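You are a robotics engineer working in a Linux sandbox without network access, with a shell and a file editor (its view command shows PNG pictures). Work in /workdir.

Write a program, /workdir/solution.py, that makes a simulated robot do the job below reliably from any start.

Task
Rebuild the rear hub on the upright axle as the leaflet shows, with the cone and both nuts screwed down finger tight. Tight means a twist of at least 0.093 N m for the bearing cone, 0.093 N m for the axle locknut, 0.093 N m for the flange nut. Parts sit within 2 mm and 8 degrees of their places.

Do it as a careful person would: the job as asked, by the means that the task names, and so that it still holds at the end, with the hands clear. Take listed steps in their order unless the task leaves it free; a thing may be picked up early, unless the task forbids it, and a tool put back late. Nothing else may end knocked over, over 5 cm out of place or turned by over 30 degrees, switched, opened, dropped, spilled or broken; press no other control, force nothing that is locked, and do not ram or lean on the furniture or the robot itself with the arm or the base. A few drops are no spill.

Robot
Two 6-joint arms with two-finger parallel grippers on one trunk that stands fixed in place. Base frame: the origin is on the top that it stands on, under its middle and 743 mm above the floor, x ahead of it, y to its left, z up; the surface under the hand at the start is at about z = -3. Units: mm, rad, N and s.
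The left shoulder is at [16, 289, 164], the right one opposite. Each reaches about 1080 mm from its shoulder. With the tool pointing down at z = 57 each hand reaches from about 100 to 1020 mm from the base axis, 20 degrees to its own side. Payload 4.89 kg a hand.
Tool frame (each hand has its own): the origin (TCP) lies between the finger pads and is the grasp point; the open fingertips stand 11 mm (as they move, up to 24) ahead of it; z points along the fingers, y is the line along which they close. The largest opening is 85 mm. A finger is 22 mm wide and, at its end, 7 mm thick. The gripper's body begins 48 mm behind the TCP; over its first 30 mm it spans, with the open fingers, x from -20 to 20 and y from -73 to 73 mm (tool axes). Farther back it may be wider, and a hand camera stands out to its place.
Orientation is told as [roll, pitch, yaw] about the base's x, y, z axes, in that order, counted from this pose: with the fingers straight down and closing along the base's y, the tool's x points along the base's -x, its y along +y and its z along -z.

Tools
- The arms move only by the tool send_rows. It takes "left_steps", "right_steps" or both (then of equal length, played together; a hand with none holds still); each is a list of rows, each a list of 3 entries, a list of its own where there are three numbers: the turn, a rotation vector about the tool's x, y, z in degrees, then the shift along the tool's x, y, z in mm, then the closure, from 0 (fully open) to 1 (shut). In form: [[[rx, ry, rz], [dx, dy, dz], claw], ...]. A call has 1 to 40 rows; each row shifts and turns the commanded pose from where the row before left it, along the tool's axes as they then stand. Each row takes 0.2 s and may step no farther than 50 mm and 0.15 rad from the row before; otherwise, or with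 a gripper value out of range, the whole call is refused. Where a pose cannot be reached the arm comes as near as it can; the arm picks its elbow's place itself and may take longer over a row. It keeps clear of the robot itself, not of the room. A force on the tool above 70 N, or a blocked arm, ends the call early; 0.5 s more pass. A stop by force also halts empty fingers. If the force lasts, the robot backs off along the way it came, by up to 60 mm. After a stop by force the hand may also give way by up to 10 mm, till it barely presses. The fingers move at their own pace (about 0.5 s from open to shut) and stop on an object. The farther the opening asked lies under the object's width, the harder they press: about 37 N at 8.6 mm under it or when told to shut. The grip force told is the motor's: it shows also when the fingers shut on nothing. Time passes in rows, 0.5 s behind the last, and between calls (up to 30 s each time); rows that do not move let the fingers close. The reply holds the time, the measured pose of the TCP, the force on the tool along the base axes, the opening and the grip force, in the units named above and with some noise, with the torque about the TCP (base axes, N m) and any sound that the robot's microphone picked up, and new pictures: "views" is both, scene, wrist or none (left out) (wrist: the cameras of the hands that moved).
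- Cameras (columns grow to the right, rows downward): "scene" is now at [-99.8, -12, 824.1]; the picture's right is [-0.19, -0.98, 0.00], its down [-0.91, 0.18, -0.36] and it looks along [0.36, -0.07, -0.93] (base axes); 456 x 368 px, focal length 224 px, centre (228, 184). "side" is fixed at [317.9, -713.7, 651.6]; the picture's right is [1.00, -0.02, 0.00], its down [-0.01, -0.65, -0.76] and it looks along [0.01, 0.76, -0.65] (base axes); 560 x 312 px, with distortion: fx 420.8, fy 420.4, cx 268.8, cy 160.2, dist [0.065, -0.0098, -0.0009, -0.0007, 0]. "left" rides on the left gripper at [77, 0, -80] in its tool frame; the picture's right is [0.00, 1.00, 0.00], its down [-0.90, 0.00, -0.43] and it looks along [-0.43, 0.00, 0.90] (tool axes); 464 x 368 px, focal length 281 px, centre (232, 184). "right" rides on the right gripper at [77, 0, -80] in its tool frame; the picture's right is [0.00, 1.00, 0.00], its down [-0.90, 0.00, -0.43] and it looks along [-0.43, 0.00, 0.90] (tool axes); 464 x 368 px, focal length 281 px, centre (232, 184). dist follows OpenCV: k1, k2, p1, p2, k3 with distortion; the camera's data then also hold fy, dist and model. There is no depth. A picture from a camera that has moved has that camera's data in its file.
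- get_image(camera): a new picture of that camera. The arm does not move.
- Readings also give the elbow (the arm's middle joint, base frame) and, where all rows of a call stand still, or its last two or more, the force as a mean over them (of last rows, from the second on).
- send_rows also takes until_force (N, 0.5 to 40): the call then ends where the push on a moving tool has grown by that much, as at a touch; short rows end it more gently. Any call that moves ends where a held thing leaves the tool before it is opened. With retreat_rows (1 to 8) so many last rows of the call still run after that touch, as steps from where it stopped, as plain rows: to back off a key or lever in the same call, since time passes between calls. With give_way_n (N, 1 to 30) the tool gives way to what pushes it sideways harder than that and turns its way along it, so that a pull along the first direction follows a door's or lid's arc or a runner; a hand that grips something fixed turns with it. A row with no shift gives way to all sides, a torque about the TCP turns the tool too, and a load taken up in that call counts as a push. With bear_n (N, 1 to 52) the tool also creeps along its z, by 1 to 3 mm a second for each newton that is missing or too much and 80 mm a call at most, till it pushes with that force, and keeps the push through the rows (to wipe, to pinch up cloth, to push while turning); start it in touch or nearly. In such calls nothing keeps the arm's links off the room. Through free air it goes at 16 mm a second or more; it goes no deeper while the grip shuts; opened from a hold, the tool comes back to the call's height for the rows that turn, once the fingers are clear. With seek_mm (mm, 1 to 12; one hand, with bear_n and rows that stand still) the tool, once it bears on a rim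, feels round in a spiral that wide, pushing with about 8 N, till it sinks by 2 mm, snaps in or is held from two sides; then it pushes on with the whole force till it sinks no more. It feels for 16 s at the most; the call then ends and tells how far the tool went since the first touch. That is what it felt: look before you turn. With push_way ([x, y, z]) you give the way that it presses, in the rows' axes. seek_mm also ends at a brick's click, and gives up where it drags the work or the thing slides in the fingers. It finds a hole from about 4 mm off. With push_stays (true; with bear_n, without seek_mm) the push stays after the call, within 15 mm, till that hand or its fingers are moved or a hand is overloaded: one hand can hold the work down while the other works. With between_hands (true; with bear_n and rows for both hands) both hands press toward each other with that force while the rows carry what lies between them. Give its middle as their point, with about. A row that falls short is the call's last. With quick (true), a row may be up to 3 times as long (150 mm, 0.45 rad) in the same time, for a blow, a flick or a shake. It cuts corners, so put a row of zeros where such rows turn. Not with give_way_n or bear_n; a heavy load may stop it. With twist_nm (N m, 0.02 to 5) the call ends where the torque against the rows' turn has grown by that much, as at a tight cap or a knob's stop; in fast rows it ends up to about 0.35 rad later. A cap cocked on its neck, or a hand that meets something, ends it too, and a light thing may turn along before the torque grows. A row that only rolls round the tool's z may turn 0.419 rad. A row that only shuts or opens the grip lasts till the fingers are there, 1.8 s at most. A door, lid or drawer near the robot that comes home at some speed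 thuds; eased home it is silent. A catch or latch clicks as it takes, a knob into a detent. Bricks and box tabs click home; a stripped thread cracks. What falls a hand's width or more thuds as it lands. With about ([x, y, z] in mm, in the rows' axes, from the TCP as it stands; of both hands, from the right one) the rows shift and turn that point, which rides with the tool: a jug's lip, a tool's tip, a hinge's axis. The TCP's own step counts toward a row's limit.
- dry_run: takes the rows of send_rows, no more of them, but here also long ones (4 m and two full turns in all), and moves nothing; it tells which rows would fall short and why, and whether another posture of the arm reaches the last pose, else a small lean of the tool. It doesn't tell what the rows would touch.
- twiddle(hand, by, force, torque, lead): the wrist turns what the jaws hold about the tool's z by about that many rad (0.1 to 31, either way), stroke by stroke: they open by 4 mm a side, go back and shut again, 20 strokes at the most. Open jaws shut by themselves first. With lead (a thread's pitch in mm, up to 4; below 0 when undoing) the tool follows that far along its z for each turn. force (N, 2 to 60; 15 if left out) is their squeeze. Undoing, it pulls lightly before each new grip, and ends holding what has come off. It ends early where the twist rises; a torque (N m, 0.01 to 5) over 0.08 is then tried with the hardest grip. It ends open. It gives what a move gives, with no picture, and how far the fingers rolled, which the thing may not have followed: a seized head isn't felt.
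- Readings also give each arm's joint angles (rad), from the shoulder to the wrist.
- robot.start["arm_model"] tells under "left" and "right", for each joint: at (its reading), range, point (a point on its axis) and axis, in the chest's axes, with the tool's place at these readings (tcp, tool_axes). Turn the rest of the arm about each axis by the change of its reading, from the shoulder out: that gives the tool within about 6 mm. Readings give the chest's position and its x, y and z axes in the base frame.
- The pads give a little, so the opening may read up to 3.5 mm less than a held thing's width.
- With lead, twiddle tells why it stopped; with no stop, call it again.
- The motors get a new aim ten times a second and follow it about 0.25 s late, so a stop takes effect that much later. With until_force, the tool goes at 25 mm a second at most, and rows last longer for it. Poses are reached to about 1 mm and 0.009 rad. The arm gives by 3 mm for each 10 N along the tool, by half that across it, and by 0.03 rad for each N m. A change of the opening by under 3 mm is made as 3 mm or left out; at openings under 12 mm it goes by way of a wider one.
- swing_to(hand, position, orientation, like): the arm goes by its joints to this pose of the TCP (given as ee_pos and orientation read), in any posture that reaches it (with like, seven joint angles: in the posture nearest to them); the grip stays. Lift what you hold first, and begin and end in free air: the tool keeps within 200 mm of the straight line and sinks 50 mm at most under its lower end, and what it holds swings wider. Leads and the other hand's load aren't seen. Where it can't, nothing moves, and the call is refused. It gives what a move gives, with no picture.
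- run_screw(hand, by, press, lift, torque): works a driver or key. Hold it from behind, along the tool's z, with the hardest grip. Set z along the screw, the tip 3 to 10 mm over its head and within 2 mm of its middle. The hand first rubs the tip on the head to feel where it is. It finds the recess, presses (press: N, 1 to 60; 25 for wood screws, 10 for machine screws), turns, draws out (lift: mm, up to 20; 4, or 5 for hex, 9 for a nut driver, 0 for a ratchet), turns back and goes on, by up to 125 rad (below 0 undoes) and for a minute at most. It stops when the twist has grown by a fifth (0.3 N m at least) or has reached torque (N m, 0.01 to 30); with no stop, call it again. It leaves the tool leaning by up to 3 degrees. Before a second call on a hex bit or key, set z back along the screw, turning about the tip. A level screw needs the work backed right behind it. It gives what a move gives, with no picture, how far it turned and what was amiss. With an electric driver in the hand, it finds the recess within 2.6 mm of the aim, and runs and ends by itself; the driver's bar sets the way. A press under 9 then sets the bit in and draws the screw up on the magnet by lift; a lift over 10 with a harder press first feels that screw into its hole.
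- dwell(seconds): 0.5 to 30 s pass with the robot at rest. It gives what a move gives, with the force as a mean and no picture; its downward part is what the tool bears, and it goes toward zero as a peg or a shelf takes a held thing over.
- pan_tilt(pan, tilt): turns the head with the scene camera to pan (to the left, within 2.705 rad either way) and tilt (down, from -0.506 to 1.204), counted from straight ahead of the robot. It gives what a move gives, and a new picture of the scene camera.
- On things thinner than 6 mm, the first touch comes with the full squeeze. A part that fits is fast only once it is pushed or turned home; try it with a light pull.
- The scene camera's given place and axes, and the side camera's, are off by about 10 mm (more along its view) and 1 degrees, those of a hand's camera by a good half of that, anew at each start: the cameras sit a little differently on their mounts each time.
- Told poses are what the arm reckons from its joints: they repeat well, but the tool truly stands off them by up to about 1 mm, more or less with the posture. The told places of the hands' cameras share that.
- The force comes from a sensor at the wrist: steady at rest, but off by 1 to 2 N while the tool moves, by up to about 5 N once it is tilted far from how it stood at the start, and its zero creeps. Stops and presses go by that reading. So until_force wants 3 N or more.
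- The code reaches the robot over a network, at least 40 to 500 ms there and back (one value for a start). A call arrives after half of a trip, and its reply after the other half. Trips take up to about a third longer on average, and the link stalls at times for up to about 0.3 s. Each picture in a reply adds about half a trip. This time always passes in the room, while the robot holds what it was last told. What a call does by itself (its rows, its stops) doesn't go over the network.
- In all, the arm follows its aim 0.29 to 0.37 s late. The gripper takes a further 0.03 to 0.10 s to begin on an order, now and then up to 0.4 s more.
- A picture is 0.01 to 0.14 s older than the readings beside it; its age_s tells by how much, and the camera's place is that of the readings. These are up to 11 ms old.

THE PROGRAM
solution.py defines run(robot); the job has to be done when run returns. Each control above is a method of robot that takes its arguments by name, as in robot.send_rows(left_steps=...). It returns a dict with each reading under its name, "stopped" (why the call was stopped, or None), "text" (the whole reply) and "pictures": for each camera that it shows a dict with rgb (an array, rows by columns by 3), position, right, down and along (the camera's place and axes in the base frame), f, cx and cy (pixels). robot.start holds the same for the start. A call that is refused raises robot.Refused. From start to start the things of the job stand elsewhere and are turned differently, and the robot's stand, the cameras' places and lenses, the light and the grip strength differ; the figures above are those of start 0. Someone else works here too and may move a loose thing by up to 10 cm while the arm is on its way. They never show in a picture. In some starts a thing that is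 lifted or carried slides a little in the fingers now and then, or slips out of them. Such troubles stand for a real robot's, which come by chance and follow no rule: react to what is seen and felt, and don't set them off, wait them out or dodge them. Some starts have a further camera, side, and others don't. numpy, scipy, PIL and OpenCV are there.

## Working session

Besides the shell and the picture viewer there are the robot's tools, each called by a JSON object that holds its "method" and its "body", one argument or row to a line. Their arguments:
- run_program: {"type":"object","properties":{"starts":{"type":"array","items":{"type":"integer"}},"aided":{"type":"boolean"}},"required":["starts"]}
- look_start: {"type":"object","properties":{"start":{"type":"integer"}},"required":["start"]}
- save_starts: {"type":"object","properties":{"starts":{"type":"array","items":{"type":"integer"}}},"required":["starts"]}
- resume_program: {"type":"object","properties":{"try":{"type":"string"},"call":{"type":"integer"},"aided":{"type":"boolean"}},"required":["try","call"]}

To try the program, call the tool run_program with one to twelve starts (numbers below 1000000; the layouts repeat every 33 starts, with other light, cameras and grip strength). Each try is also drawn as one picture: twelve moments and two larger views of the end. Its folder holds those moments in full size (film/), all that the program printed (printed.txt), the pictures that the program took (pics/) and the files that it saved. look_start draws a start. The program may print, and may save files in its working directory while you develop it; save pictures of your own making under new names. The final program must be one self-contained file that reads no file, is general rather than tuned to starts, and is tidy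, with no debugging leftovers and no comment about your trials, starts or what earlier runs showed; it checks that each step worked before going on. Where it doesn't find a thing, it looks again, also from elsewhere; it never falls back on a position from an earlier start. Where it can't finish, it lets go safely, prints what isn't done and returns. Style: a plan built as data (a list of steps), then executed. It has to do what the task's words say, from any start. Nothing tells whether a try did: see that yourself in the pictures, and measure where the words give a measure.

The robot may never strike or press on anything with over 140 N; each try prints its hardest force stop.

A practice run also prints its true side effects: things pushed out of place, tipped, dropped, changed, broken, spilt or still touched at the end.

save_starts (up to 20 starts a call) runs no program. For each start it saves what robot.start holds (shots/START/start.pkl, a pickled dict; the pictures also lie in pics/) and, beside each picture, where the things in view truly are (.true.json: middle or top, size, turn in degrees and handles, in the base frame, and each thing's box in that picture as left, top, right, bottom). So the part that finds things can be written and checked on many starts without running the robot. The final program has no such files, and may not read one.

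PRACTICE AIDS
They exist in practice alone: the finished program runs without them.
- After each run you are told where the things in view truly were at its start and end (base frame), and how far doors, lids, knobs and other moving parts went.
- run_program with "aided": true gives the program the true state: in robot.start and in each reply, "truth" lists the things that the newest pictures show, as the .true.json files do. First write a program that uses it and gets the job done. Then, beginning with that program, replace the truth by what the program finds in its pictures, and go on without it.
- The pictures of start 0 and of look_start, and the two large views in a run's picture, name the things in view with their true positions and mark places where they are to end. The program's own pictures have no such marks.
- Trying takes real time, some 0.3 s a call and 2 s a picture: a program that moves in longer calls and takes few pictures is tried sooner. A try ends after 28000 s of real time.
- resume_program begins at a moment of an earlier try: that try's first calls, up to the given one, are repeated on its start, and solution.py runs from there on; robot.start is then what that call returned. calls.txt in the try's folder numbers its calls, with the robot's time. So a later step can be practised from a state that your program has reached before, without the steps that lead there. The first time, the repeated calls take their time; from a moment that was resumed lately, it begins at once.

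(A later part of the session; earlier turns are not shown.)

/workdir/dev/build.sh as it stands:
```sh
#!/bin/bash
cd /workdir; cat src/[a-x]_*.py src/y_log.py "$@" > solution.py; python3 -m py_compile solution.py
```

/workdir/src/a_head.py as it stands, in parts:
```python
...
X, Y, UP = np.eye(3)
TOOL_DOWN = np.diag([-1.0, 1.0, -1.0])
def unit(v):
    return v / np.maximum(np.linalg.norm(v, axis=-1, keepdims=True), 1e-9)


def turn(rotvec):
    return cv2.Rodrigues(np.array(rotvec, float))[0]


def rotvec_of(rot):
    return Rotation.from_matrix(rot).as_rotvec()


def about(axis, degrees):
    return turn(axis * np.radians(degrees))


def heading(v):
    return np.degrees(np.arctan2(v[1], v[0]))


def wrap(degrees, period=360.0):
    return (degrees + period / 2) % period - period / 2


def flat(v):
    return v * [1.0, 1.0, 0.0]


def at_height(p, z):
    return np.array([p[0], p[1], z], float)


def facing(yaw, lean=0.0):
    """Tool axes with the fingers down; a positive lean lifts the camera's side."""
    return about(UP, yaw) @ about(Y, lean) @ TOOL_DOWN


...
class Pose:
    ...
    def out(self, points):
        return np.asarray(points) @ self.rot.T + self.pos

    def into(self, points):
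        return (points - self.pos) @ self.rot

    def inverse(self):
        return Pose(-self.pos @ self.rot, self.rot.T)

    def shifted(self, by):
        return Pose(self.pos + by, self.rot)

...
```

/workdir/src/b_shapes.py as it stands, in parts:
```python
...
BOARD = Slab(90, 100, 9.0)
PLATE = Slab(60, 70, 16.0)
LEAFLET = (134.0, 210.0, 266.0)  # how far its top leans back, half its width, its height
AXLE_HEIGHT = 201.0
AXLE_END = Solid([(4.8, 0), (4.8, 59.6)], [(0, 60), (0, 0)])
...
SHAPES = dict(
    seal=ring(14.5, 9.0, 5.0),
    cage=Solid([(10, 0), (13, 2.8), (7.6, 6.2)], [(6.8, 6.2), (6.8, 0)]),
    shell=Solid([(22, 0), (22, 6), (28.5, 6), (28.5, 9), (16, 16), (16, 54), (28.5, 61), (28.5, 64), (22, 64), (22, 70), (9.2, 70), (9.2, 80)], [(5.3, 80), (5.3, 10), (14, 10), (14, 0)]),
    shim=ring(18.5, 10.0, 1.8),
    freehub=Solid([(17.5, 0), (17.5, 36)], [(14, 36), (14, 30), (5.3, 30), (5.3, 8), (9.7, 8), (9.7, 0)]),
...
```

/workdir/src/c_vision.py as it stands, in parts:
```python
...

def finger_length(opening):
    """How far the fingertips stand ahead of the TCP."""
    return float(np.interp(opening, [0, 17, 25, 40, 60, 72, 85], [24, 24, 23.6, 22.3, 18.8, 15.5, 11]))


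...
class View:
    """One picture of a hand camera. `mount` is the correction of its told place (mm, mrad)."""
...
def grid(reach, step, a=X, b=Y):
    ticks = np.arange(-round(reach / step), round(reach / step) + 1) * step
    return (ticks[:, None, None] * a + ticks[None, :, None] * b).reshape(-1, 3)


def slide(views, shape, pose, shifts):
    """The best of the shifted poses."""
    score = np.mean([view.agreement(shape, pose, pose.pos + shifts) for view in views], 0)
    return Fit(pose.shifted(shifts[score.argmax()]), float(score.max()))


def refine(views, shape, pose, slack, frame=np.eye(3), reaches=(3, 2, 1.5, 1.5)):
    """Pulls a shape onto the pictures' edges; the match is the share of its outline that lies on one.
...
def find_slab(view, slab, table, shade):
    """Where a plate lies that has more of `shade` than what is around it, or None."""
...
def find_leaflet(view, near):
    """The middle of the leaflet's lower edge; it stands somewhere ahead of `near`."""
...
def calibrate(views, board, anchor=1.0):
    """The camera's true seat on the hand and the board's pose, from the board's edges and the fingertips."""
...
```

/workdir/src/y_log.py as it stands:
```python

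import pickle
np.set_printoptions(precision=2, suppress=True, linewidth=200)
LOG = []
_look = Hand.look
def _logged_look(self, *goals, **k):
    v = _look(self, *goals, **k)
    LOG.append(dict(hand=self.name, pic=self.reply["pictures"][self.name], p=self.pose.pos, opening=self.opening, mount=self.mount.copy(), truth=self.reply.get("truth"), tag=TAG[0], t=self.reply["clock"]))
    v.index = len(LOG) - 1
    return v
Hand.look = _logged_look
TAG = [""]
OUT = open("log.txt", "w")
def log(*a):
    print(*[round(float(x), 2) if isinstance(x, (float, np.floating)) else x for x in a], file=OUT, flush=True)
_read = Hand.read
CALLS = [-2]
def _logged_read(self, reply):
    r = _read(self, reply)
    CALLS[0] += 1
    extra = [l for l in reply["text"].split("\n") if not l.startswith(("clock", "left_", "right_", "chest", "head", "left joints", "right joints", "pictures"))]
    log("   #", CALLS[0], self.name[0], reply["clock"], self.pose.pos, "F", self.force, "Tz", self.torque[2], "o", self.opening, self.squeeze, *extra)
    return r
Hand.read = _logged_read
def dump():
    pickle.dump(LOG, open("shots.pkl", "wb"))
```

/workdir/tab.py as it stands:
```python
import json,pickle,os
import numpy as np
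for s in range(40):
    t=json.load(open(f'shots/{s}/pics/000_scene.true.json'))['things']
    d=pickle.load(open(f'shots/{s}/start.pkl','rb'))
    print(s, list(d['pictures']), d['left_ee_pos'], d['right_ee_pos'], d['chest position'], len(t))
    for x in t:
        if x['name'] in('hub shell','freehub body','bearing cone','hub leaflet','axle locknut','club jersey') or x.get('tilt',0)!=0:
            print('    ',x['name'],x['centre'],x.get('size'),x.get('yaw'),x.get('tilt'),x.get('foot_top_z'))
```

```bash
cd /workdir && cat > src/d_hand.py <<'E'
# ---------------------------------------------------------------- hands


class Trouble(Exception):
    """A step did not go as it should."""


class Hand:
    WRIST, WRIST_LINKS, ARM_OFFSET = 242.0, (100.0, 127.0), 134.0

    def __init__(self, robot, name):
        self.robot, self.name = robot, name
        self.base = np.add(robot.start["chest position"], robot.start["arm_model"][name]["point"][0])
        self.side = np.sign(self.base[1])
        self.mount = np.zeros(6)
        self.tip = None  # the axle's tip as this hand has measured it
        self.read(robot.start)
        self.aim, self.asked = self.pose, min(self.opening, OPEN)

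    def read(self, reply):
        def told(key):
            return np.array(reply[f"{self.name}_{key}"], float)

        self.reply = reply
        self.pose = Pose(told("ee_pos"), Rotation.from_euler("xyz", told("orientation")).as_matrix() @ TOOL_DOWN)
        self.force, self.torque = told("wrist_force"), told("wrist_torque")
        self.opening, self.squeeze = float(told("opening")), float(told("finger_force"))
        return reply

    def pan(self, pose):
        """The heading of the arm when the tool is at this pose."""
        wrist = flat(pose.out(-self.WRIST * UP) - self.base)
        return heading(wrist) + self.side * np.degrees(np.arcsin(min(1, self.ARM_OFFSET / np.linalg.norm(wrist))))

    def yaw(self, pose):
        """The tool's yaw, counted the way round that the wrist can turn."""
        return self.pan(pose) + wrap(heading(pose.rot[:, 1]) - 90 - self.pan(pose))

    def fingers(self, pose, opening):
        return pose.out([(x, side * (opening / 2 + y), finger_length(opening) - z) for x in (-11, 0, 11)
                         for side in (1, -1) for y, z in ((0, 0), (7.5, 0), (0, 18), (17, 18))])

    def bulk(self, pose, opening):
        """Middles and radii of balls that fill the gripper, its camera, the wrist and the forearm's end."""
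        gripper = np.array([(0, side * y, z, 20) for side in (1, -1) for y, z in (
            (opening / 2 + 12, finger_length(opening) - 55), (50, -65))]
            + [(82, 0, -90, 28)] + [(0, 0, -z, 42) for z in (110, 150, 195, self.WRIST)])
        across = about(UP, self.pan(pose)) @ Y
        joint = pose.out(-self.WRIST * UP) - self.WRIST_LINKS[0] * unit(np.cross(pose.axis, across))
        end = joint + self.side * self.WRIST_LINKS[1] * across
        arm = [joint, (joint + end) / 2, end, end + 70 * unit(flat(self.base - end)) + 25 * UP]
        return np.vstack([pose.out(gripper[:, :3]), arm]), np.r_[gripper[:, 3], np.full(len(arm), 46)]

    def rows(self, path):
        closure = float(np.clip(1 - self.asked / OPEN, 0, 1))
        steps = [a.inverse() @ b for a, b in zip([self.aim] + path, path)]
        return {self.name + "_steps": [
            [np.degrees(rotvec_of(step.rot)).round(5).tolist(), step.pos.round(4).tolist(), closure] for step in steps]}

    def follow(self, path, rest=0, **options):
        """Runs through the poses of `path`; returns why the call was stopped, or None."""
        path = list(path) + [path[-1] if path else self.aim] * rest
        for first in range(0, len(path), 40):
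            part = path[first:first + 40]
            stopped = self.read(self.robot.send_rows(**self.rows(part), **options))["stopped"]
            self.aim, lag = part[-1], part[-1].inverse() @ self.pose
            if stopped or np.linalg.norm(lag.pos) > 6 or np.linalg.norm(rotvec_of(lag.rot)) > 0.04:
                self.aim = self.pose
                return stopped or "fell short"
        return None

    def path(self, goals, step=45.0):
        """Straight lines from goal to goal, each of which starts and ends gently."""
        path = []
        for start, goal in zip([self.aim, *goals], goals):
            shift, yaw = goal.pos - start.pos, self.yaw(goal) - self.yaw(start)
            lean = rotvec_of(about(UP, -yaw) @ goal.rot @ start.rot.T)
            swing = np.linalg.norm(lean + np.radians(yaw) * UP)
            count = int(np.ceil(np.pi / 2 * max(np.linalg.norm(shift) / step, swing / 0.145, 0.1)))
            path += [Pose(start.pos + s * shift, about(UP, s * yaw) @ turn(s * lean) @ start.rot)
                     for s in (1 - np.cos(np.pi * np.arange(1, count + 1) / count)) / 2]
        return path

    def reaches(self, *goals):
        path = self.path(goals)
        sparse = path[::-(len(path) // 20 + 1)][::-1]
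        return "fall short" not in self.robot.dry_run(**self.rows(sparse))["text"]

    def move(self, *goals, step=45.0, **options):
        stopped = self.follow(self.path(goals, step), **options)
        if stopped:
            raise Trouble(f"the {self.name} hand did not get to its place: {stopped}")

    def feel(self, shift, force=4.0, step=2.0):
        """Moves in a straight line until something is touched; tells whether it was."""
        count = max(1, int(np.ceil(np.linalg.norm(shift) / step)))
        return self.follow([self.aim.shifted(shift * i / count) for i in range(1, count + 1)], until_force=force)

    def jaws(self, opening):
        self.asked = opening
        self.follow([], rest=2)

    def look(self, *goals, **options):
        self.move(*goals, rest=2, views="wrist", **options)
        return View(self.reply["pictures"][self.name], self.pose.pos, self.opening, self.mount)

    def park(self):
        self.move(Pose(at_height(self.aim.pos, max(self.aim.pos[2], 350)), self.aim.rot),
                  Pose(np.array([285, self.side * 245, 640.0]), facing(0)))


E
cat > src/e_plan.py <<'E'
# ---------------------------------------------------------------- the plan


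@dataclass(frozen=True, eq=False)
class Step:
    """One part of the leaflet: where it is kept, how it is held and where it ends."""

    name: str
    shape: Solid
    board: str
    home: tuple  # its place on that board
    seat: float  # the height of its foot over the table once it is on the axle
    width: float  # where the fingers take it
    grip: float  # the height of that place over its foot
    depth: float  # how far behind the fingertips that place lies
    lean: float = 0.0  # a leaning hand passes beside the axle, down to a low seat
    gap: float = 2.0  # how far over its seat the fingers may have to let go
    threaded: bool = False
    one_way: bool = False


PLAN = [
    Step("lower dust seal", SHAPES["seal"], "left", (-50, -68, 8), 42, 29, 2.5, 3.5, lean=-30),
    Step("lower ball cage", SHAPES["cage"], "left", (-50, -2, 8), 50, 25.5, 3.2, 4, lean=-30, gap=4),
    Step("hub shell", SHAPES["shell"], "left", (45, 60, 0), 46, 18.4, 76, 5, one_way=True),
    Step("wide shim", SHAPES["shim"], "left", (-50, 70, 8), 116, 37, 0.9, 2.2, lean=-30, gap=8),
    Step("freehub body", SHAPES["freehub"], "left", (45, -40, 0), 118, 35, 28, 10, one_way=True),
    Step("upper ball cage", SHAPES["cage"], "right", (60, 68, 8), 148, 25.5, 3.2, 2.5, gap=8),
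    Step("bearing cone", SHAPES["cone"], "right", (60, 0, 8), 148, 17, 14, 4.5, threaded=True, one_way=True),
    Step("upper dust seal", SHAPES["seal"], "right", (60, -68, 8), 154, 29, 2.5, 2),
    Step("axle spacer", SHAPES["spacer"], "right", (0, 68, 8), 166, 15, 4, 3),
    Step("first thin washer", SHAPES["washer"], "right", (0, 0, 8), 174, 17, 0.9, 2.4, gap=3),
    Step("second thin washer", SHAPES["washer"], "right", (0, -68, 8), 176, 17, 0.9, 2.4, gap=3),
    Step("axle locknut", SHAPES["locknut"], "right", (-60, 68, 8), 178, 17, 3.5, 2.3, threaded=True),
    Step("serrated washer", SHAPES["serrated"], "right", (-60, 0, 8), 184, 23, 1.2, 2.8),
    Step("flange nut", SHAPES["flange"], "right", (-60, -68, 8), 186.5, 15, 7, 3.3, threaded=True, one_way=True),
]


E
cat > src/f_bench.py <<'E'
# ---------------------------------------------------------------- the bench


def from_column(beside, above):
    """The distance from a thing that stands on the table, given how far a point is beside and above it."""
    return np.hypot(np.maximum(beside, 0), np.maximum(above, 0)) + np.minimum(np.maximum(beside, above), 0)


class Bench:
    """What is known of where things stand."""

    def __init__(self):
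        self.table, self.plate, self.leaflet = -5.0, None, None
        self.boards, self.places, self.fitted = {}, {}, {}

    def slabs(self):
        return [(BOARD, pose) for pose in self.boards.values()] + [(PLATE, self.plate)]

    def posts(self, but):
        """Top and radius of everything that counts as an upright cylinder."""
        yield at_height(self.plate.pos, self.table + AXLE_HEIGHT), 5
        yield at_height(self.plate.pos, self.table + 34), 30
        yield 800 * UP, 45
        for step, pose in {**self.places, **self.fitted}.items():
            if step is not but:
                half, radius, tilt = step.shape.height / 2, step.shape.radius, np.radians(pose.tilt)
                rise = half * abs(np.cos(tilt)) + radius * np.sin(tilt)
                yield pose.out(step.shape.centre) + rise * UP, np.hypot(radius, half * np.sin(tilt))

    def room(self, points, but=None):
        """How far each point is from the nearest obstacle."""
        gaps = [points[:, 2] - self.table]
        gaps += [from_column(np.linalg.norm(flat(points - top), axis=1) - radius, points[:, 2] - top[2])
                 for top, radius in self.posts(but)]
        for slab, pose in self.slabs():
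            local = pose.into(points)
            gaps.append(from_column((np.abs(local[:, :2]) - slab.half).max(1), local[:, 2]))
        (x, y, z), (depth, half, height) = self.leaflet.into(points).T, LEAFLET
        gaps.append(np.max([(z * depth - x * height) / np.hypot(depth, height), np.abs(y) - half, z - height], 0))
        return np.min(gaps, 0)


E
sed -i 's/^def finger_length(opening):/def finger_length(opening):/; s/^# A hand camera.s right, down/OPEN = 85.0\n\n&/' src/c_vision.py
cat > src/g_job.py <<'E'
# ---------------------------------------------------------------- the job


class Job:
    def __init__(self, robot):
        self.robot, self.bench = robot, Bench()
        self.hands = {name: Hand(robot, name) for name in ("left", "right")}
        self.hand = None

    # ------------------------------------------------------------ getting about

    def use(self, hand):
        """Makes this the working hand and puts the other one out of its way."""
        if hand is not self.hand:
            for other in self.hands.values():
                if other is not hand:
                    other.park()
            self.hand = hand
        if hand.tip is None:
            self.survey()

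    def route(self, goal, below=25.0):
        """Up, across and down to `goal`, with a load that reaches `below` the TCP."""
        start = self.hand.aim
        if np.linalg.norm(flat(goal.pos - start.pos)) < 2 and np.allclose(goal.rot, start.rot, atol=0.03):
            return [goal]
        near_leaflet = max(self.bench.leaflet.into(pose.pos)[0] for pose in (start, goal)) > 0
        level = self.bench.table + (LEAFLET[2] if near_leaflet else AXLE_HEIGHT) + below + 15
        return [Pose(at_height(pose.pos, max(pose.pos[2], level)), pose.rot) for pose in (start, goal)] + [goal]

    def crowding(self, pose, opening, but):
        """How much the hand lacks of ample room at this pose; infinite if it would touch something."""
        hand = self.hand
        if abs(hand.yaw(pose) - hand.pan(pose)) > 155:
            return np.inf
        middles, radii = hand.bulk(pose, opening)
        fingers, bulk = self.bench.room(hand.fingers(pose, opening), but), self.bench.room(middles, but) - radii
        if min(fingers.min(), bulk.min()) < 0:
            return np.inf
        return (np.maximum(1 - fingers / 6, 0) ** 2).sum() + (np.maximum(1 - bulk / 30, 0) ** 2).sum()

    def choose(self, poses, opening, but=None, below=25.0):
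        """The roomiest of these poses that the working hand can get to, or None."""
        hand = self.hand
        costs = [self.crowding(pose, opening, but) + abs(hand.yaw(pose)) / 1500
                 + max(0, 380 - np.linalg.norm(flat(pose.out(-hand.WRIST * UP) - hand.base))) / 400 for pose in poses]
        for index in np.argsort(costs)[:12]:
            if np.isfinite(costs[index]) and hand.reaches(*self.route(poses[index], below)):
                log('chose', hand.yaw(poses[index]), costs[index], min(costs))
                return poses[index]
        log('none', np.array(costs))
        return None

    # ------------------------------------------------------------ looking

    def survey(self):
        """Calibrates the working hand's camera over its board, then measures the axle."""
        hand, bench = self.hand, self.bench
        hand.mount, hand.asked = np.zeros(6), OPEN
        hand.move(Pose(at_height(hand.aim.pos, max(hand.aim.pos[2], 350)), hand.aim.rot))
        for x, y, z in ((230, 150, 330), (200, 200, 400), (290, 100, 400)):
            views = [hand.look(Pose(np.array([x, hand.side * y, z]), facing(0)))]
            board = find_slab(views[0], BOARD, bench.table, paleness).pose
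            if board is None:
                continue
            views += [hand.look(Pose(at_height(board.pos, 240), facing(yaw))) for yaw in (-60, 60, 0)]
            mount, board = calibrate(views, board, 2)
            bench.table = board.pose.pos[2] - BOARD.height
            plate = find_slab(views[0], PLATE, bench.table, blueness).pose
            log('mount', mount, board.pose.pos, board.pose.yaw, board.match)
            if board.match > 0.6 and plate is not None:
                break
        else:
            raise Trouble(f"the {hand.name} board or the axle stand was not found")
        hand.mount, bench.boards[hand.name] = mount, board.pose
        bench.plate = refine(views, PLATE, plate, [9, 9, 0, 0, 0, 5], reaches=(6, 3, 2, 2)).pose
        bench.leaflet = find_leaflet(views[0], at_height(bench.plate.pos, bench.table)).pose
        for step in PLAN:
            if step.board == hand.name:
                bench.places[step] = board.pose @ Pose(np.array(step.home, float))
        self.measure_axle()

    def measure_axle(self):
        hand = self.hand
        tip = at_height(self.bench.plate.pos, self.bench.table + AXLE_HEIGHT)
        views = [hand.look(Pose(tip + 38 * UP, facing(yaw))) for yaw in (-50, 50, 0)]
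        fit = slide(views, AXLE_END, Pose(tip - AXLE_END.height * UP), grid(5, 0.4))
        fit = refine(views, AXLE_END, fit.pose, [2, 2, 2, 0.3, 0.3, 0])
        hand.tip = fit.pose.out(AXLE_END.height * UP)
        log('axle', hand.tip, hand.tip - tip, fit.match, fit.pose.tilt)

    def inspect(self, step, guess):
        """Measures a part from close by."""
        hand, shape = self.hand, step.shape
        hand.asked = OPEN
        over = guess.out(shape.centre) + (shape.height / 2 + 50) * UP
        first = self.choose([Pose(over, facing(yaw)) for yaw in range(-180, 180, 20)], OPEN + 50)
        if first is None:
            raise Trouble("no view")
        views = [hand.look(*self.route(first @ Pose(-25 * Y))), hand.look(first @ Pose(25 * Y))]
        fit = slide(views, shape, guess, grid(4, 0.5))
        fit = refine(views, shape, fit.pose, [2, 2, 0.5, 0, 0, 0])
        log('part', fit.pose.pos, fit.pose.pos - guess.pos, fit.match)
        return fit

    # ------------------------------------------------------------ handling

    def grips(self, step, pose, spins):
        """Tool poses that hold the part as the step asks."""
        held_at = np.array([2.0 if step.lean else 0.0, 0, finger_length(step.width) - step.depth])
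        rots = [pose.rot @ facing(spin, step.lean) for spin in spins]
        return [Pose(pose.out(step.grip * UP) - rot @ held_at, rot) for rot in rots]

    def take(self, step, pose):
        hand = self.hand
        spins = range(30, 390, 60) if step.shape.flats else range(0, 360, 15)
        grip = self.choose(self.grips(step, pose, spins), step.width + 12, step)
        if grip is None:
            raise Trouble("no grip")
        hand.asked = step.width + 12
        above = grip.shifted((step.shape.height - step.grip + step.depth + 10) * UP)
        hand.look(*self.route(above))
        hand.feel(grip.pos - above.pos, 6, 4)
        hand.asked = step.width - 8
        view = hand.look()
        held = view.tool.inverse() @ pose
        log('held', held.pos, hand.opening)
        held.pos[1] = 0
        if abs(hand.opening - step.width) > 3:
            raise Trouble("missed")
        hand.move(grip.shifted(15 * UP), step=6)
        return held

    def thread_on(self, step, held):
        hand, bench = self.hand, self.bench
        seat = at_height(hand.tip, hand.tip[2] - AXLE_HEIGHT + step.seat)
        upright = Pose(seat) @ held.inverse()
        turned = [Pose(seat, about(UP, yaw - hand.yaw(upright))) @ held.inverse() for yaw in (range(-180, 180, 15) if step.lean else [0])]
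        below = max(np.linalg.norm(held.pos), 25)
        end = self.choose(turned, step.width + 12, step, below) if step.lean else turned[0]
        if end is None:
            raise Trouble("no way to the seat")
        drop = hand.tip[2] - seat[2]
        view = hand.look(*self.route(end.shifted((drop + 20) * UP), below))
        fit = refine([view], step.shape, view.tool @ held, [2, 1, 0, 0, 0, 0], view.tool.rot)
        log('in hand', view.tool.into(fit.pose.pos) - held.pos, fit.match)
        f = refine([view], AXLE_END, Pose(hand.tip - 60 * UP), [2, 2, 0, 0, 0, 0]); log('axle again', f.pose.pos + 60 * UP - hand.tip, f.match)
        hand.look(end.shifted((drop + 3) * UP), step=8)
        log('err', hand.pose.out(held.pos) - hand.tip)
        stopped = hand.feel(-8 * UP, 6, 1)
        log('enter', bool(stopped), hand.pose.out(held.pos) - hand.tip)
        if not stopped:
            stopped = hand.feel(-(drop - 5 + 4) * UP, 6, 4)
            log('down', bool(stopped), hand.pose.out(held.pos) - seat)
        if not step.threaded and hand.pose.out(held.pos)[2] - seat[2] > step.gap + 6:
            hand.follow([], rest=2, bear_n=8, seek_mm=3, push_way=(-UP @ hand.aim.rot).tolist())
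            hand.aim = hand.pose
            log('sought', hand.pose.out(held.pos) - seat)
        hand.look()

    def release(self, step):
        hand = self.hand
        hand.jaws(step.width + 8)
        hand.asked = step.width + 24
        hand.look()
        hand.look(Pose(at_height(hand.aim.pos, hand.tip[2] + 42), hand.aim.rot))
        self.bench.fitted[step] = Pose(at_height(hand.tip, hand.tip[2] - AXLE_HEIGHT + step.seat))
        del self.bench.places[step]


E
cat > dev/e3.py <<'E'

def show(job):
    h=job.hand
    for t in h.reply.get('truth',[]):
        if np.linalg.norm(np.array(t['centre'][:2])-h.tip[:2])<30: log('   T',t['name'],np.array(t['centre'])-h.tip+201*UP,t['tilt'],t['yaw'],np.array(t['foot_top_z'])-h.tip[2]+201)

def checkpoint(job,name):
    b=job.bench
    d=dict(call=CALLS[0],hand=job.hand.name,hands={n:(h.mount,h.tip,h.asked,h.aim.pos,h.aim.rot) for n,h in job.hands.items()},table=b.table,
       poses={k:(v.pos,v.rot) for k,v in dict(plate=b.plate,leaflet=b.leaflet,**b.boards).items()},
       places={PLAN.index(s):(v.pos,v.rot) for s,v in b.places.items()},fitted={PLAN.index(s):(v.pos,v.rot) for s,v in b.fitted.items()})
    pickle.dump(d,open(f'cp_{name}.pkl','wb')); log('CHECKPOINT',name,CALLS[0])

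def run(robot):
  try:
    job=Job(robot); T={t['name']:t for t in robot.start['truth']}
    for i,step in enumerate(PLAN[:7]):
        TAG[0]='survey'
        job.use(job.hands[step.board])
        for s in LOG:
            for t in s['truth']: T[t['name']]=t
        for st in (PLAN[2],PLAN[4],PLAN[6]):
            if st in job.bench.places and st.name in T: job.bench.places[st]=Pose(np.array(T[st.name]['centre'])-st.shape.centre)
        TAG[0]=step.name; log('=====',step.name); checkpoint(job,i)
        pose=job.inspect(step,job.bench.places[step]).pose
        held=job.take(step,pose)
        job.thread_on(step,held)
        h=job.hand
        if step.threaded:
            checkpoint(job,f'{i}t'); show(job)
            for by in (6,31):
                h.read(robot.twiddle(hand=h.name,by=by,lead=1,torque=0.13)); h.aim=h.pose; h.asked=h.opening
                h.look(); show(job)
            break
        job.release(step); show(job)
  finally: dump()
E
python3 - <<'E'
s=open('/workdir/src/y_log.py').read()
s=s.replace('def dump():','''_reaches = Hand.reaches
def _logged_reaches(self, *g):
    r = _reaches(self, *g)
    CALLS[0] += 1
    log("   #", CALLS[0], "dry", r, g[-1].pos, self.yaw(g[-1]))
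    return r
Hand.reaches = _logged_reaches
def dump():''')
open('/workdir/src/y_log.py','w').write(s)
E
dev/build.sh dev/e3.py; python3 tab.py | grep -E "^[0-9]|freehub|cone" | cut -c1-100 | paste - - - | cut -c1-3,95-260 | head -34
```

```text
0 [164.2]	     freehub body [160.0, 234.0, 20.0] [36.0, 36.0, 36.0] -156.0 17 [-4.0, 44.0]	     bearing cone [153.0, -285.0, 6.0] [19.0, 19.0, 18.0] 117.0 0 [-3.0, 15.0]
1 [4.1] 1	     freehub body [123.0, 60.0, 9.0] [36.0, 36.0, 36.0] 70.0 0 [-9.0, 27.0]	     bearing cone [359.0, -45.0, 0.0] [19.0, 19.0, 18.0] -171.0 0 [-9.0, 9.0]
2 [4.0] 1	     freehub body [132.0, 104.0, 17.0] [36.0, 36.0, 36.0] 60.0 0 [-1.0, 35.0]	     bearing cone [375.0, -4.0, 7.0] [19.0, 19.0, 18.0] -68.0 0 [-1.0, 16.0]
3 [164.2]	     freehub body [149.0, 105.0, 14.0] [36.0, 36.0, 36.0] 13.0 0 [-4.0, 32.0]	     bearing cone [89.0, -206.0, 4.0] [19.0, 19.0, 18.0] 49.0 0 [-4.0, 13.0]
4 [ 164.1	     freehub body [207.0, 163.0, 10.0] [36.0, 36.0, 36.0] -105.0 0 [-8.0, 28.0]	     bearing cone [190.0, -95.0, 1.0] [19.0, 19.0, 18.0] -164.0 0 [-8.0, 10.0]
5 [64.0] 	     freehub body [163.0, 106.0, 17.0] [36.0, 36.0, 36.0] 68.0 0 [-1.0, 35.0]	     bearing cone [160.0, -133.0, 8.0] [19.0, 19.0, 18.0] 121.0 0 [-1.0, 17.0]
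6 [164.0]	     freehub body [169.0, 161.0, 10.0] [36.0, 36.0, 36.0] 138.0 0 [-8.0, 28.0]	     bearing cone [175.0, -213.0, 1.0] [19.0, 19.0, 18.0] -165.0 0 [-8.0, 10.0]
7 [63.8] 	     freehub body [415.0, 132.0, 25.0] [36.0, 36.0, 36.0] -175.0 0 [7.0, 43.0]	     bearing cone [224.0, -167.0, 27.0] [19.0, 19.0, 18.0] -149.0 0 [18.0, 35.0]
8 [163.8]	     freehub body [129.0, 104.0, 14.0] [36.0, 36.0, 36.0] 30.0 0 [-4.0, 32.0]	     bearing cone [298.0, 90.0, 14.0] [19.0, 19.0, 18.0] -65.0 0 [5.0, 23.0]
9 [164.0]	     freehub body [525.0, 261.0, 11.0] [36.0, 36.0, 36.0] -176.0 0 [-7.0, 29.0]	     bearing cone [214.0, -118.0, 2.0] [19.0, 19.0, 18.0] -76.0 0 [-7.0, 11.0]
10 163.9]	     freehub body [170.0, 62.0, 16.0] [36.0, 36.0, 36.0] 69.0 0 [-2.0, 34.0]	     bearing cone [192.0, -271.0, 7.0] [19.0, 19.0, 18.0] 6.0 0 [-2.0, 16.0]
11 64.0] 	     freehub body [402.0, 106.0, 17.0] [36.0, 36.0, 36.0] 102.0 19 [-7.0, 41.0]	     bearing cone [176.0, -313.0, 2.0] [19.0, 19.0, 18.0] -115.0 0 [-6.0, 11.0]
12 163.9]	     freehub body [215.0, 95.0, 13.0] [36.0, 36.0, 36.0] 88.0 0 [-5.0, 31.0]	     bearing cone [241.0, -188.0, 4.0] [19.0, 19.0, 18.0] 156.0 0 [-5.0, 13.0]
13 164.0]	     freehub body [287.0, 229.0, 18.0] [36.0, 36.0, 36.0] -48.0 0 [0.0, 36.0]	     bearing cone [99.0, -33.0, 0.0] [19.0, 19.0, 18.0] 172.0 0 [-9.0, 9.0]
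14  164.0	     freehub body [175.0, 134.0, 9.0] [36.0, 36.0, 36.0] -47.0 0 [-9.0, 27.0]	     bearing cone [448.0, 132.0, 0.0] [19.0, 19.0, 18.0] -8.0 0 [-9.0, 9.0]
15 164.0]	     freehub body [194.0, 263.0, 17.0] [36.0, 36.0, 36.0] 61.0 0 [-1.0, 35.0]	     bearing cone [224.0, -169.0, 17.0] [19.0, 19.0, 18.0] 82.0 0 [8.0, 26.0]
16  164.0	     freehub body [361.0, 115.0, 18.0] [36.0, 36.0, 36.0] 84.0 19 [-5.0, 42.0]	     bearing cone [443.0, -265.0, 4.0] [19.0, 19.0, 18.0] 56.0 0 [-5.0, 13.0]
17  164.0	     freehub body [327.0, 97.0, 22.0] [36.0, 36.0, 36.0] 178.0 20 [-2.0, 46.0]	     bearing cone [200.0, -240.0, 8.0] [19.0, 19.0, 18.0] -86.0 0 [-1.0, 16.0]
18 164.1]	     freehub body [176.0, 40.0, 13.0] [36.0, 36.0, 36.0] -109.0 0 [-5.0, 31.0]	     bearing cone [442.0, -109.0, 4.0] [19.0, 19.0, 18.0] -136.0 0 [-5.0, 13.0]
19  163.9	     freehub body [321.0, 189.0, 25.0] [36.0, 36.0, 36.0] -121.0 0 [7.0, 43.0]	     bearing cone [150.0, -170.0, 6.0] [19.0, 19.0, 18.0] 114.0 0 [-2.0, 15.0]
20  164.1	     freehub body [349.0, 41.0, 23.0] [36.0, 36.0, 36.0] 23.0 0 [5.0, 41.0]	     bearing cone [220.0, -286.0, 5.0] [19.0, 19.0, 18.0] -4.0 0 [-4.0, 14.0]
21 163.9]	     freehub body [156.0, 12.0, 10.0] [36.0, 36.0, 36.0] -101.0 0 [-8.0, 28.0]	     bearing cone [192.0, -113.0, 1.0] [19.0, 19.0, 18.0] -24.0 0 [-8.0, 10.0]
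22  164.0	     freehub body [408.0, 276.0, 15.0] [36.0, 36.0, 36.0] 150.0 18 [-10.0, 39.0]	     bearing cone [147.0, -213.0, 0.0] [19.0, 19.0, 18.0] -177.0 180 [-8.0, 9.
23 64.0] 	     freehub body [145.0, 127.0, 14.0] [36.0, 36.0, 36.0] 108.0 0 [-4.0, 32.0]	     bearing cone [140.0, -221.0, 5.0] [19.0, 19.0, 18.0] -26.0 0 [-4.0, 14.0]
24  163.9	     freehub body [453.0, 219.0, 12.0] [36.0, 36.0, 36.0] 51.0 0 [-6.0, 30.0]	     bearing cone [221.0, -170.0, 3.0] [19.0, 19.0, 18.0] 88.0 0 [-6.0, 12.0]
25  164.1	     freehub body [420.0, 290.0, 17.0] [36.0, 36.0, 36.0] -143.0 0 [-1.0, 35.0]	     bearing cone [387.0, 25.0, 8.0] [19.0, 19.0, 18.0] 99.0 0 [-1.0, 17.0]
26 163.7]	     freehub body [138.0, 26.0, 11.0] [36.0, 36.0, 36.0] -100.0 0 [-7.0, 29.0]	     bearing cone [354.0, -21.0, 2.0] [19.0, 19.0, 18.0] 170.0 97 [-12.0, 16.0]
27 164.0]	     freehub body [116.0, 88.0, 10.0] [36.0, 36.0, 36.0] 51.0 0 [-8.0, 28.0]	     bearing cone [320.0, -312.0, 1.0] [19.0, 19.0, 18.0] 59.0 97 [-13.0, 15.0]
28 63.9] 	     freehub body [138.0, -82.0, 16.0] [36.0, 36.0, 36.0] 58.0 0 [-2.0, 34.0]	     bearing cone [132.0, -238.0, 15.0] [19.0, 19.0, 18.0] 139.0 0 [7.0, 24.0]
29 164.2]	     freehub body [164.0, 69.0, 11.0] [36.0, 36.0, 36.0] -164.0 0 [-7.0, 29.0]	     bearing cone [370.0, 47.0, 1.0] [19.0, 19.0, 18.0] -66.0 0 [-7.0, 10.0]
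30  164.2	     freehub body [101.0, 225.0, 13.0] [36.0, 36.0, 36.0] -179.0 0 [-5.0, 31.0]	     bearing cone [368.0, -230.0, 3.0] [19.0, 19.0, 18.0] -175.0 0 [-5.0, 12.0]
31 163.9]	     freehub body [148.0, 70.0, 14.0] [36.0, 36.0, 36.0] 78.0 0 [-4.0, 32.0]	     bearing cone [379.0, 12.0, 5.0] [19.0, 19.0, 18.0] -107.0 0 [-4.0, 14.0]
32 164.0]	     freehub body [194.0, 153.0, 13.0] [36.0, 36.0, 36.0] 159.0 0 [-5.0, 31.0]	     bearing cone [344.0, -221.0, 3.0] [19.0, 19.0, 18.0] -5.0 0 [-5.0, 12.0]
33 , 164.	     freehub body [160.0, 234.0, 20.0] [36.0, 36.0, 36.0] -156.0 17 [-4.0, 44.0]	     bearing cone [153.0, -285.0, 6.0] [19.0, 19.0, 18.0] 117.0 0 [-2.0, 15.0]
```

{"method": "run_program", "body": {
  "starts": [4,5,21],
  "aided": true
}}

```text
start 4: the program crashed; ended at 205 s after 70 calls; force stops 0; side effects: wh shim is still touched; picture: runs/011_start4/film.png
truly, at the start (base frame, mm): hub shell middle [350.0, 349.0, 41.0], turned 159.0 degrees; freehub body middle [207.0, 163.0, 10.0], turned -105.0 degrees; wide shim middle [281.0, 358.0, 10.0], turned -91.0 degrees; ball cage middle [280.0, 286.0, 13.0], turned -91.0 degrees; dust seal middle [278.0, 220.0, 12.0], turned -91.0 degrees; ball cage middle [388.0, -80.0, 13.0], turned -91.0 degrees; dust seal middle [386.0, -216.0, 12.0], turned -91.0 degrees; axle spacer middle [328.0, -79.0, 13.0], turned -91.0 degrees; thin washer middle [327.0, -147.0, 10.0], turned -91.0 degrees; thin washer middle [326.0, -215.0, 10.0], turned -91.0 degrees; serrated washer middle [267.0, -146.0, 11.0], turned -91.0 degrees; bearing cone middle [190.0, -95.0, 1.0], turned -164.0 degrees; axle locknut middle [268.0, -78.0, 12.0], turned -91.0 degrees; flange nut middle [266.0, -214.0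, 15.0], turned -91.0 degrees; hub leaflet middle [570.0, 73.0, 125.0], turned -82.0 degrees; club jersey middle [430.0, -423.0, 28.0], its own corners (two of the hem, then the upper outer ends) [[350.0, -418.0, -6.0], [426.0, -400.0, -6.0], [446.0, -522.0, -7.0], [370.0, -350.0, -5.0]], the middle of its top edge [522.0, -476.0, -6.0], 17% lying open
truly, at the end (base frame, mm): hub shell middle [319.0, 67.0, 83.0], turned 151.0 degrees; freehub body middle [207.0, 163.0, 10.0], turned -105.0 degrees; wide shim middle [281.0, 358.0, 26.0], turned -91.0 degrees; ball cage middle [319.0, 67.0, 47.0], turned 151.0 degrees; dust seal middle [319.0, 67.0, 41.0], turned -165.0 degrees; ball cage middle [388.0, -80.0, 13.0], turned -91.0 degrees; dust seal middle [386.0, -216.0, 12.0], turned -91.0 degrees; axle spacer middle [328.0, -79.0, 13.0], turned -91.0 degrees; thin washer middle [327.0, -147.0, 10.0], turned -91.0 degrees; thin washer middle [326.0, -215.0, 10.0], turned -91.0 degrees; serrated washer middle [267.0, -146.0, 11.0], turned -91.0 degrees; bearing cone middle [190.0, -95.0, 1.0], turned -164.0 degrees; axle locknut middle [268.0, -78.0, 12.0], turned -91.0 degrees; flange nut middle [266.0, -214.0, 15.0], turned -91.0 degrees; shell board middle [330.0, 287.0, 2.0], turned -91.0 degrees; red towel middle [327.0, 617.0, 8.0], its own corners [[365.0, 559.0, -7.0], [419.0, 634.0, -7.0], [237.0, 645.0, -7.0], [256.0, 485.0, -7.0]], 35% lying open
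Traceback (most recent call last):
  File "solution.py", line 846, in run
    job.thread_on(step,held)
    ~~~~~~~~~~~~~^^^^^^^^^^^
  File "solution.py", line 758, in thread_on
    raise Trouble("no way to the seat")
<run_path>.Trouble: no way to the seat

start 5: the program crashed; ended at 224 s after 70 calls; force stops 0; side effects: wh shim is still touched; picture: runs/011_start5/film.png
truly, at the start (base frame, mm): hub shell middle [397.0, 200.0, 48.0], turned -101.0 degrees; freehub body middle [163.0, 106.0, 17.0], turned 68.0 degrees; wide shim middle [305.0, 228.0, 17.0], turned -101.0 degrees; ball cage middle [291.0, 157.0, 19.0], turned -101.0 degrees; dust seal middle [279.0, 93.0, 19.0], turned -101.0 degrees; ball cage middle [336.0, -203.0, 19.0], turned -99.0 degrees; dust seal middle [315.0, -337.0, 19.0], turned -99.0 degrees; axle spacer middle [277.0, -193.0, 20.0], turned -99.0 degrees; thin washer middle [266.0, -260.0, 17.0], turned -99.0 degrees; thin washer middle [256.0, -328.0, 17.0], turned -99.0 degrees; serrated washer middle [207.0, -251.0, 17.0], turned -99.0 degrees; bearing cone middle [160.0, -133.0, 8.0], turned 121.0 degrees; axle locknut middle [218.0, -184.0, 19.0], turned -99.0 degrees; flange nut middle [197.0, -318.0, 22.0], turned -99.0 degrees; hub leaflet middle [565.0, -63.0, 132.0], turned -97.0 degrees; nut board middle [266.0, -260.0, 9.0], turned -99.0 degrees
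truly, at the end (base frame, mm): hub shell middle [296.0, -62.0, 86.0], turned -89.0 degrees; freehub body middle [163.0, 106.0, 17.0], turned 68.0 degrees; wide shim middle [306.0, 228.0, 32.0], turned -101.0 degrees; ball cage middle [296.0, -62.0, 53.0], turned 135.0 degrees; dust seal middle [297.0, -62.0, 44.0], turned 150.0 degrees; ball cage middle [336.0, -203.0, 19.0], turned -99.0 degrees; dust seal middle [315.0, -337.0, 19.0], turned -99.0 degrees; axle spacer middle [277.0, -193.0, 20.0], turned -99.0 degrees; thin washer middle [266.0, -260.0, 17.0], turned -99.0 degrees; thin washer middle [256.0, -328.0, 17.0], turned -99.0 degrees; serrated washer middle [207.0, -251.0, 17.0], turned -99.0 degrees; bearing cone middle [160.0, -133.0, 8.0], turned 121.0 degrees; axle locknut middle [218.0, -184.0, 19.0], turned -99.0 degrees; flange nut middle [197.0, -318.0, 22.0], turned -99.0 degrees; shell board middle [341.0, 150.0, 9.0], turned -101.0 degrees; red towel middle [400.0, 480.0, 15.0], its own corners [[427.0, 416.0, 0.0], [494.0, 481.0, 0.0], [317.0, 523.0, 0.0], [308.0, 362.0, 0.0]], 35% lying open
Traceback (most recent call last):
  File "solution.py", line 846, in run
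    job.thread_on(step,held)
    ~~~~~~~~~~~~~^^^^^^^^^^^
  File "solution.py", line 758, in thread_on
    raise Trouble("no way to the seat")
<run_path>.Trouble: no way to the seat

start 21: the program crashed; ended at 212 s after 69 calls; force stops 0; side effects: wh shim is still touched; picture: runs/011_start21/film.png
truly, at the start (base frame, mm): hub shell middle [377.0, 192.0, 41.0], turned -97.0 degrees; freehub body middle [156.0, 12.0, 10.0], turned -101.0 degrees; wide shim middle [284.0, 213.0, 10.0], turned -97.0 degrees; dust seal middle [267.0, 76.0, 12.0], turned -97.0 degrees; ball cage middle [338.0, -218.0, 12.0], turned -98.0 degrees; dust seal middle [320.0, -353.0, 12.0], turned -98.0 degrees; axle spacer middle [278.0, -210.0, 13.0], turned -98.0 degrees; thin washer middle [269.0, -277.0, 10.0], turned -98.0 degrees; thin washer middle [260.0, -345.0, 10.0], turned -98.0 degrees; serrated washer middle [210.0, -269.0, 10.0], turned -98.0 degrees; bearing cone middle [192.0, -113.0, 1.0], turned -24.0 degrees; axle locknut middle [219.0, -202.0, 12.0], turned -98.0 degrees; flange nut middle [201.0, -337.0, 15.0], turned -98.0 degrees; hub leaflet middle [542.0, -106.0, 125.0], turned -91.0 degrees; shell board middle [325.0, 138.0, 2.0], turned -97.0 degrees; axle stand middle [295.0, -70.0, 93.0], turned -97.0 degrees
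truly, at the end (base frame, mm): hub shell middle [295.0, -70.0, 79.0], turned -94.0 degrees; freehub body middle [156.0, 12.0, 10.0], turned -101.0 degrees; wide shim middle [284.0, 213.0, 26.0], turned -97.0 degrees; dust seal middle [295.0, -70.0, 37.0], turned -180.0 degrees; ball cage middle [338.0, -218.0, 12.0], turned -98.0 degrees; dust seal middle [320.0, -353.0, 12.0], turned -98.0 degrees; axle spacer middle [278.0, -210.0, 13.0], turned -98.0 degrees; thin washer middle [269.0, -277.0, 10.0], turned -98.0 degrees; thin washer middle [260.0, -345.0, 10.0], turned -98.0 degrees; serrated washer middle [210.0, -269.0, 10.0], turned -98.0 degrees; bearing cone middle [192.0, -113.0, 1.0], turned -24.0 degrees; axle locknut middle [219.0, -202.0, 12.0], turned -98.0 degrees; flange nut middle [201.0, -337.0, 15.0], turned -98.0 degrees; shell board middle [325.0, 138.0, 2.0], turned -97.0 degrees; axle stand middle [295.0, -70.0, 93.0], turned -97.0 degrees; red towel middle [367.0, 475.0, 8.0], its own corners [[397.0, 413.0, -7.0], [460.0, 482.0, -7.0], [281.0, 514.0, -7.0], [281.0, 352.0, -7.0]], 35% lying open
Traceback (most recent call last):
  File "solution.py", line 846, in run
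    job.thread_on(step,held)
    ~~~~~~~~~~~~~^^^^^^^^^^^
  File "solution.py", line 758, in thread_on
    raise Trouble("no way to the seat")
<run_path>.Trouble: no way to the seat
```

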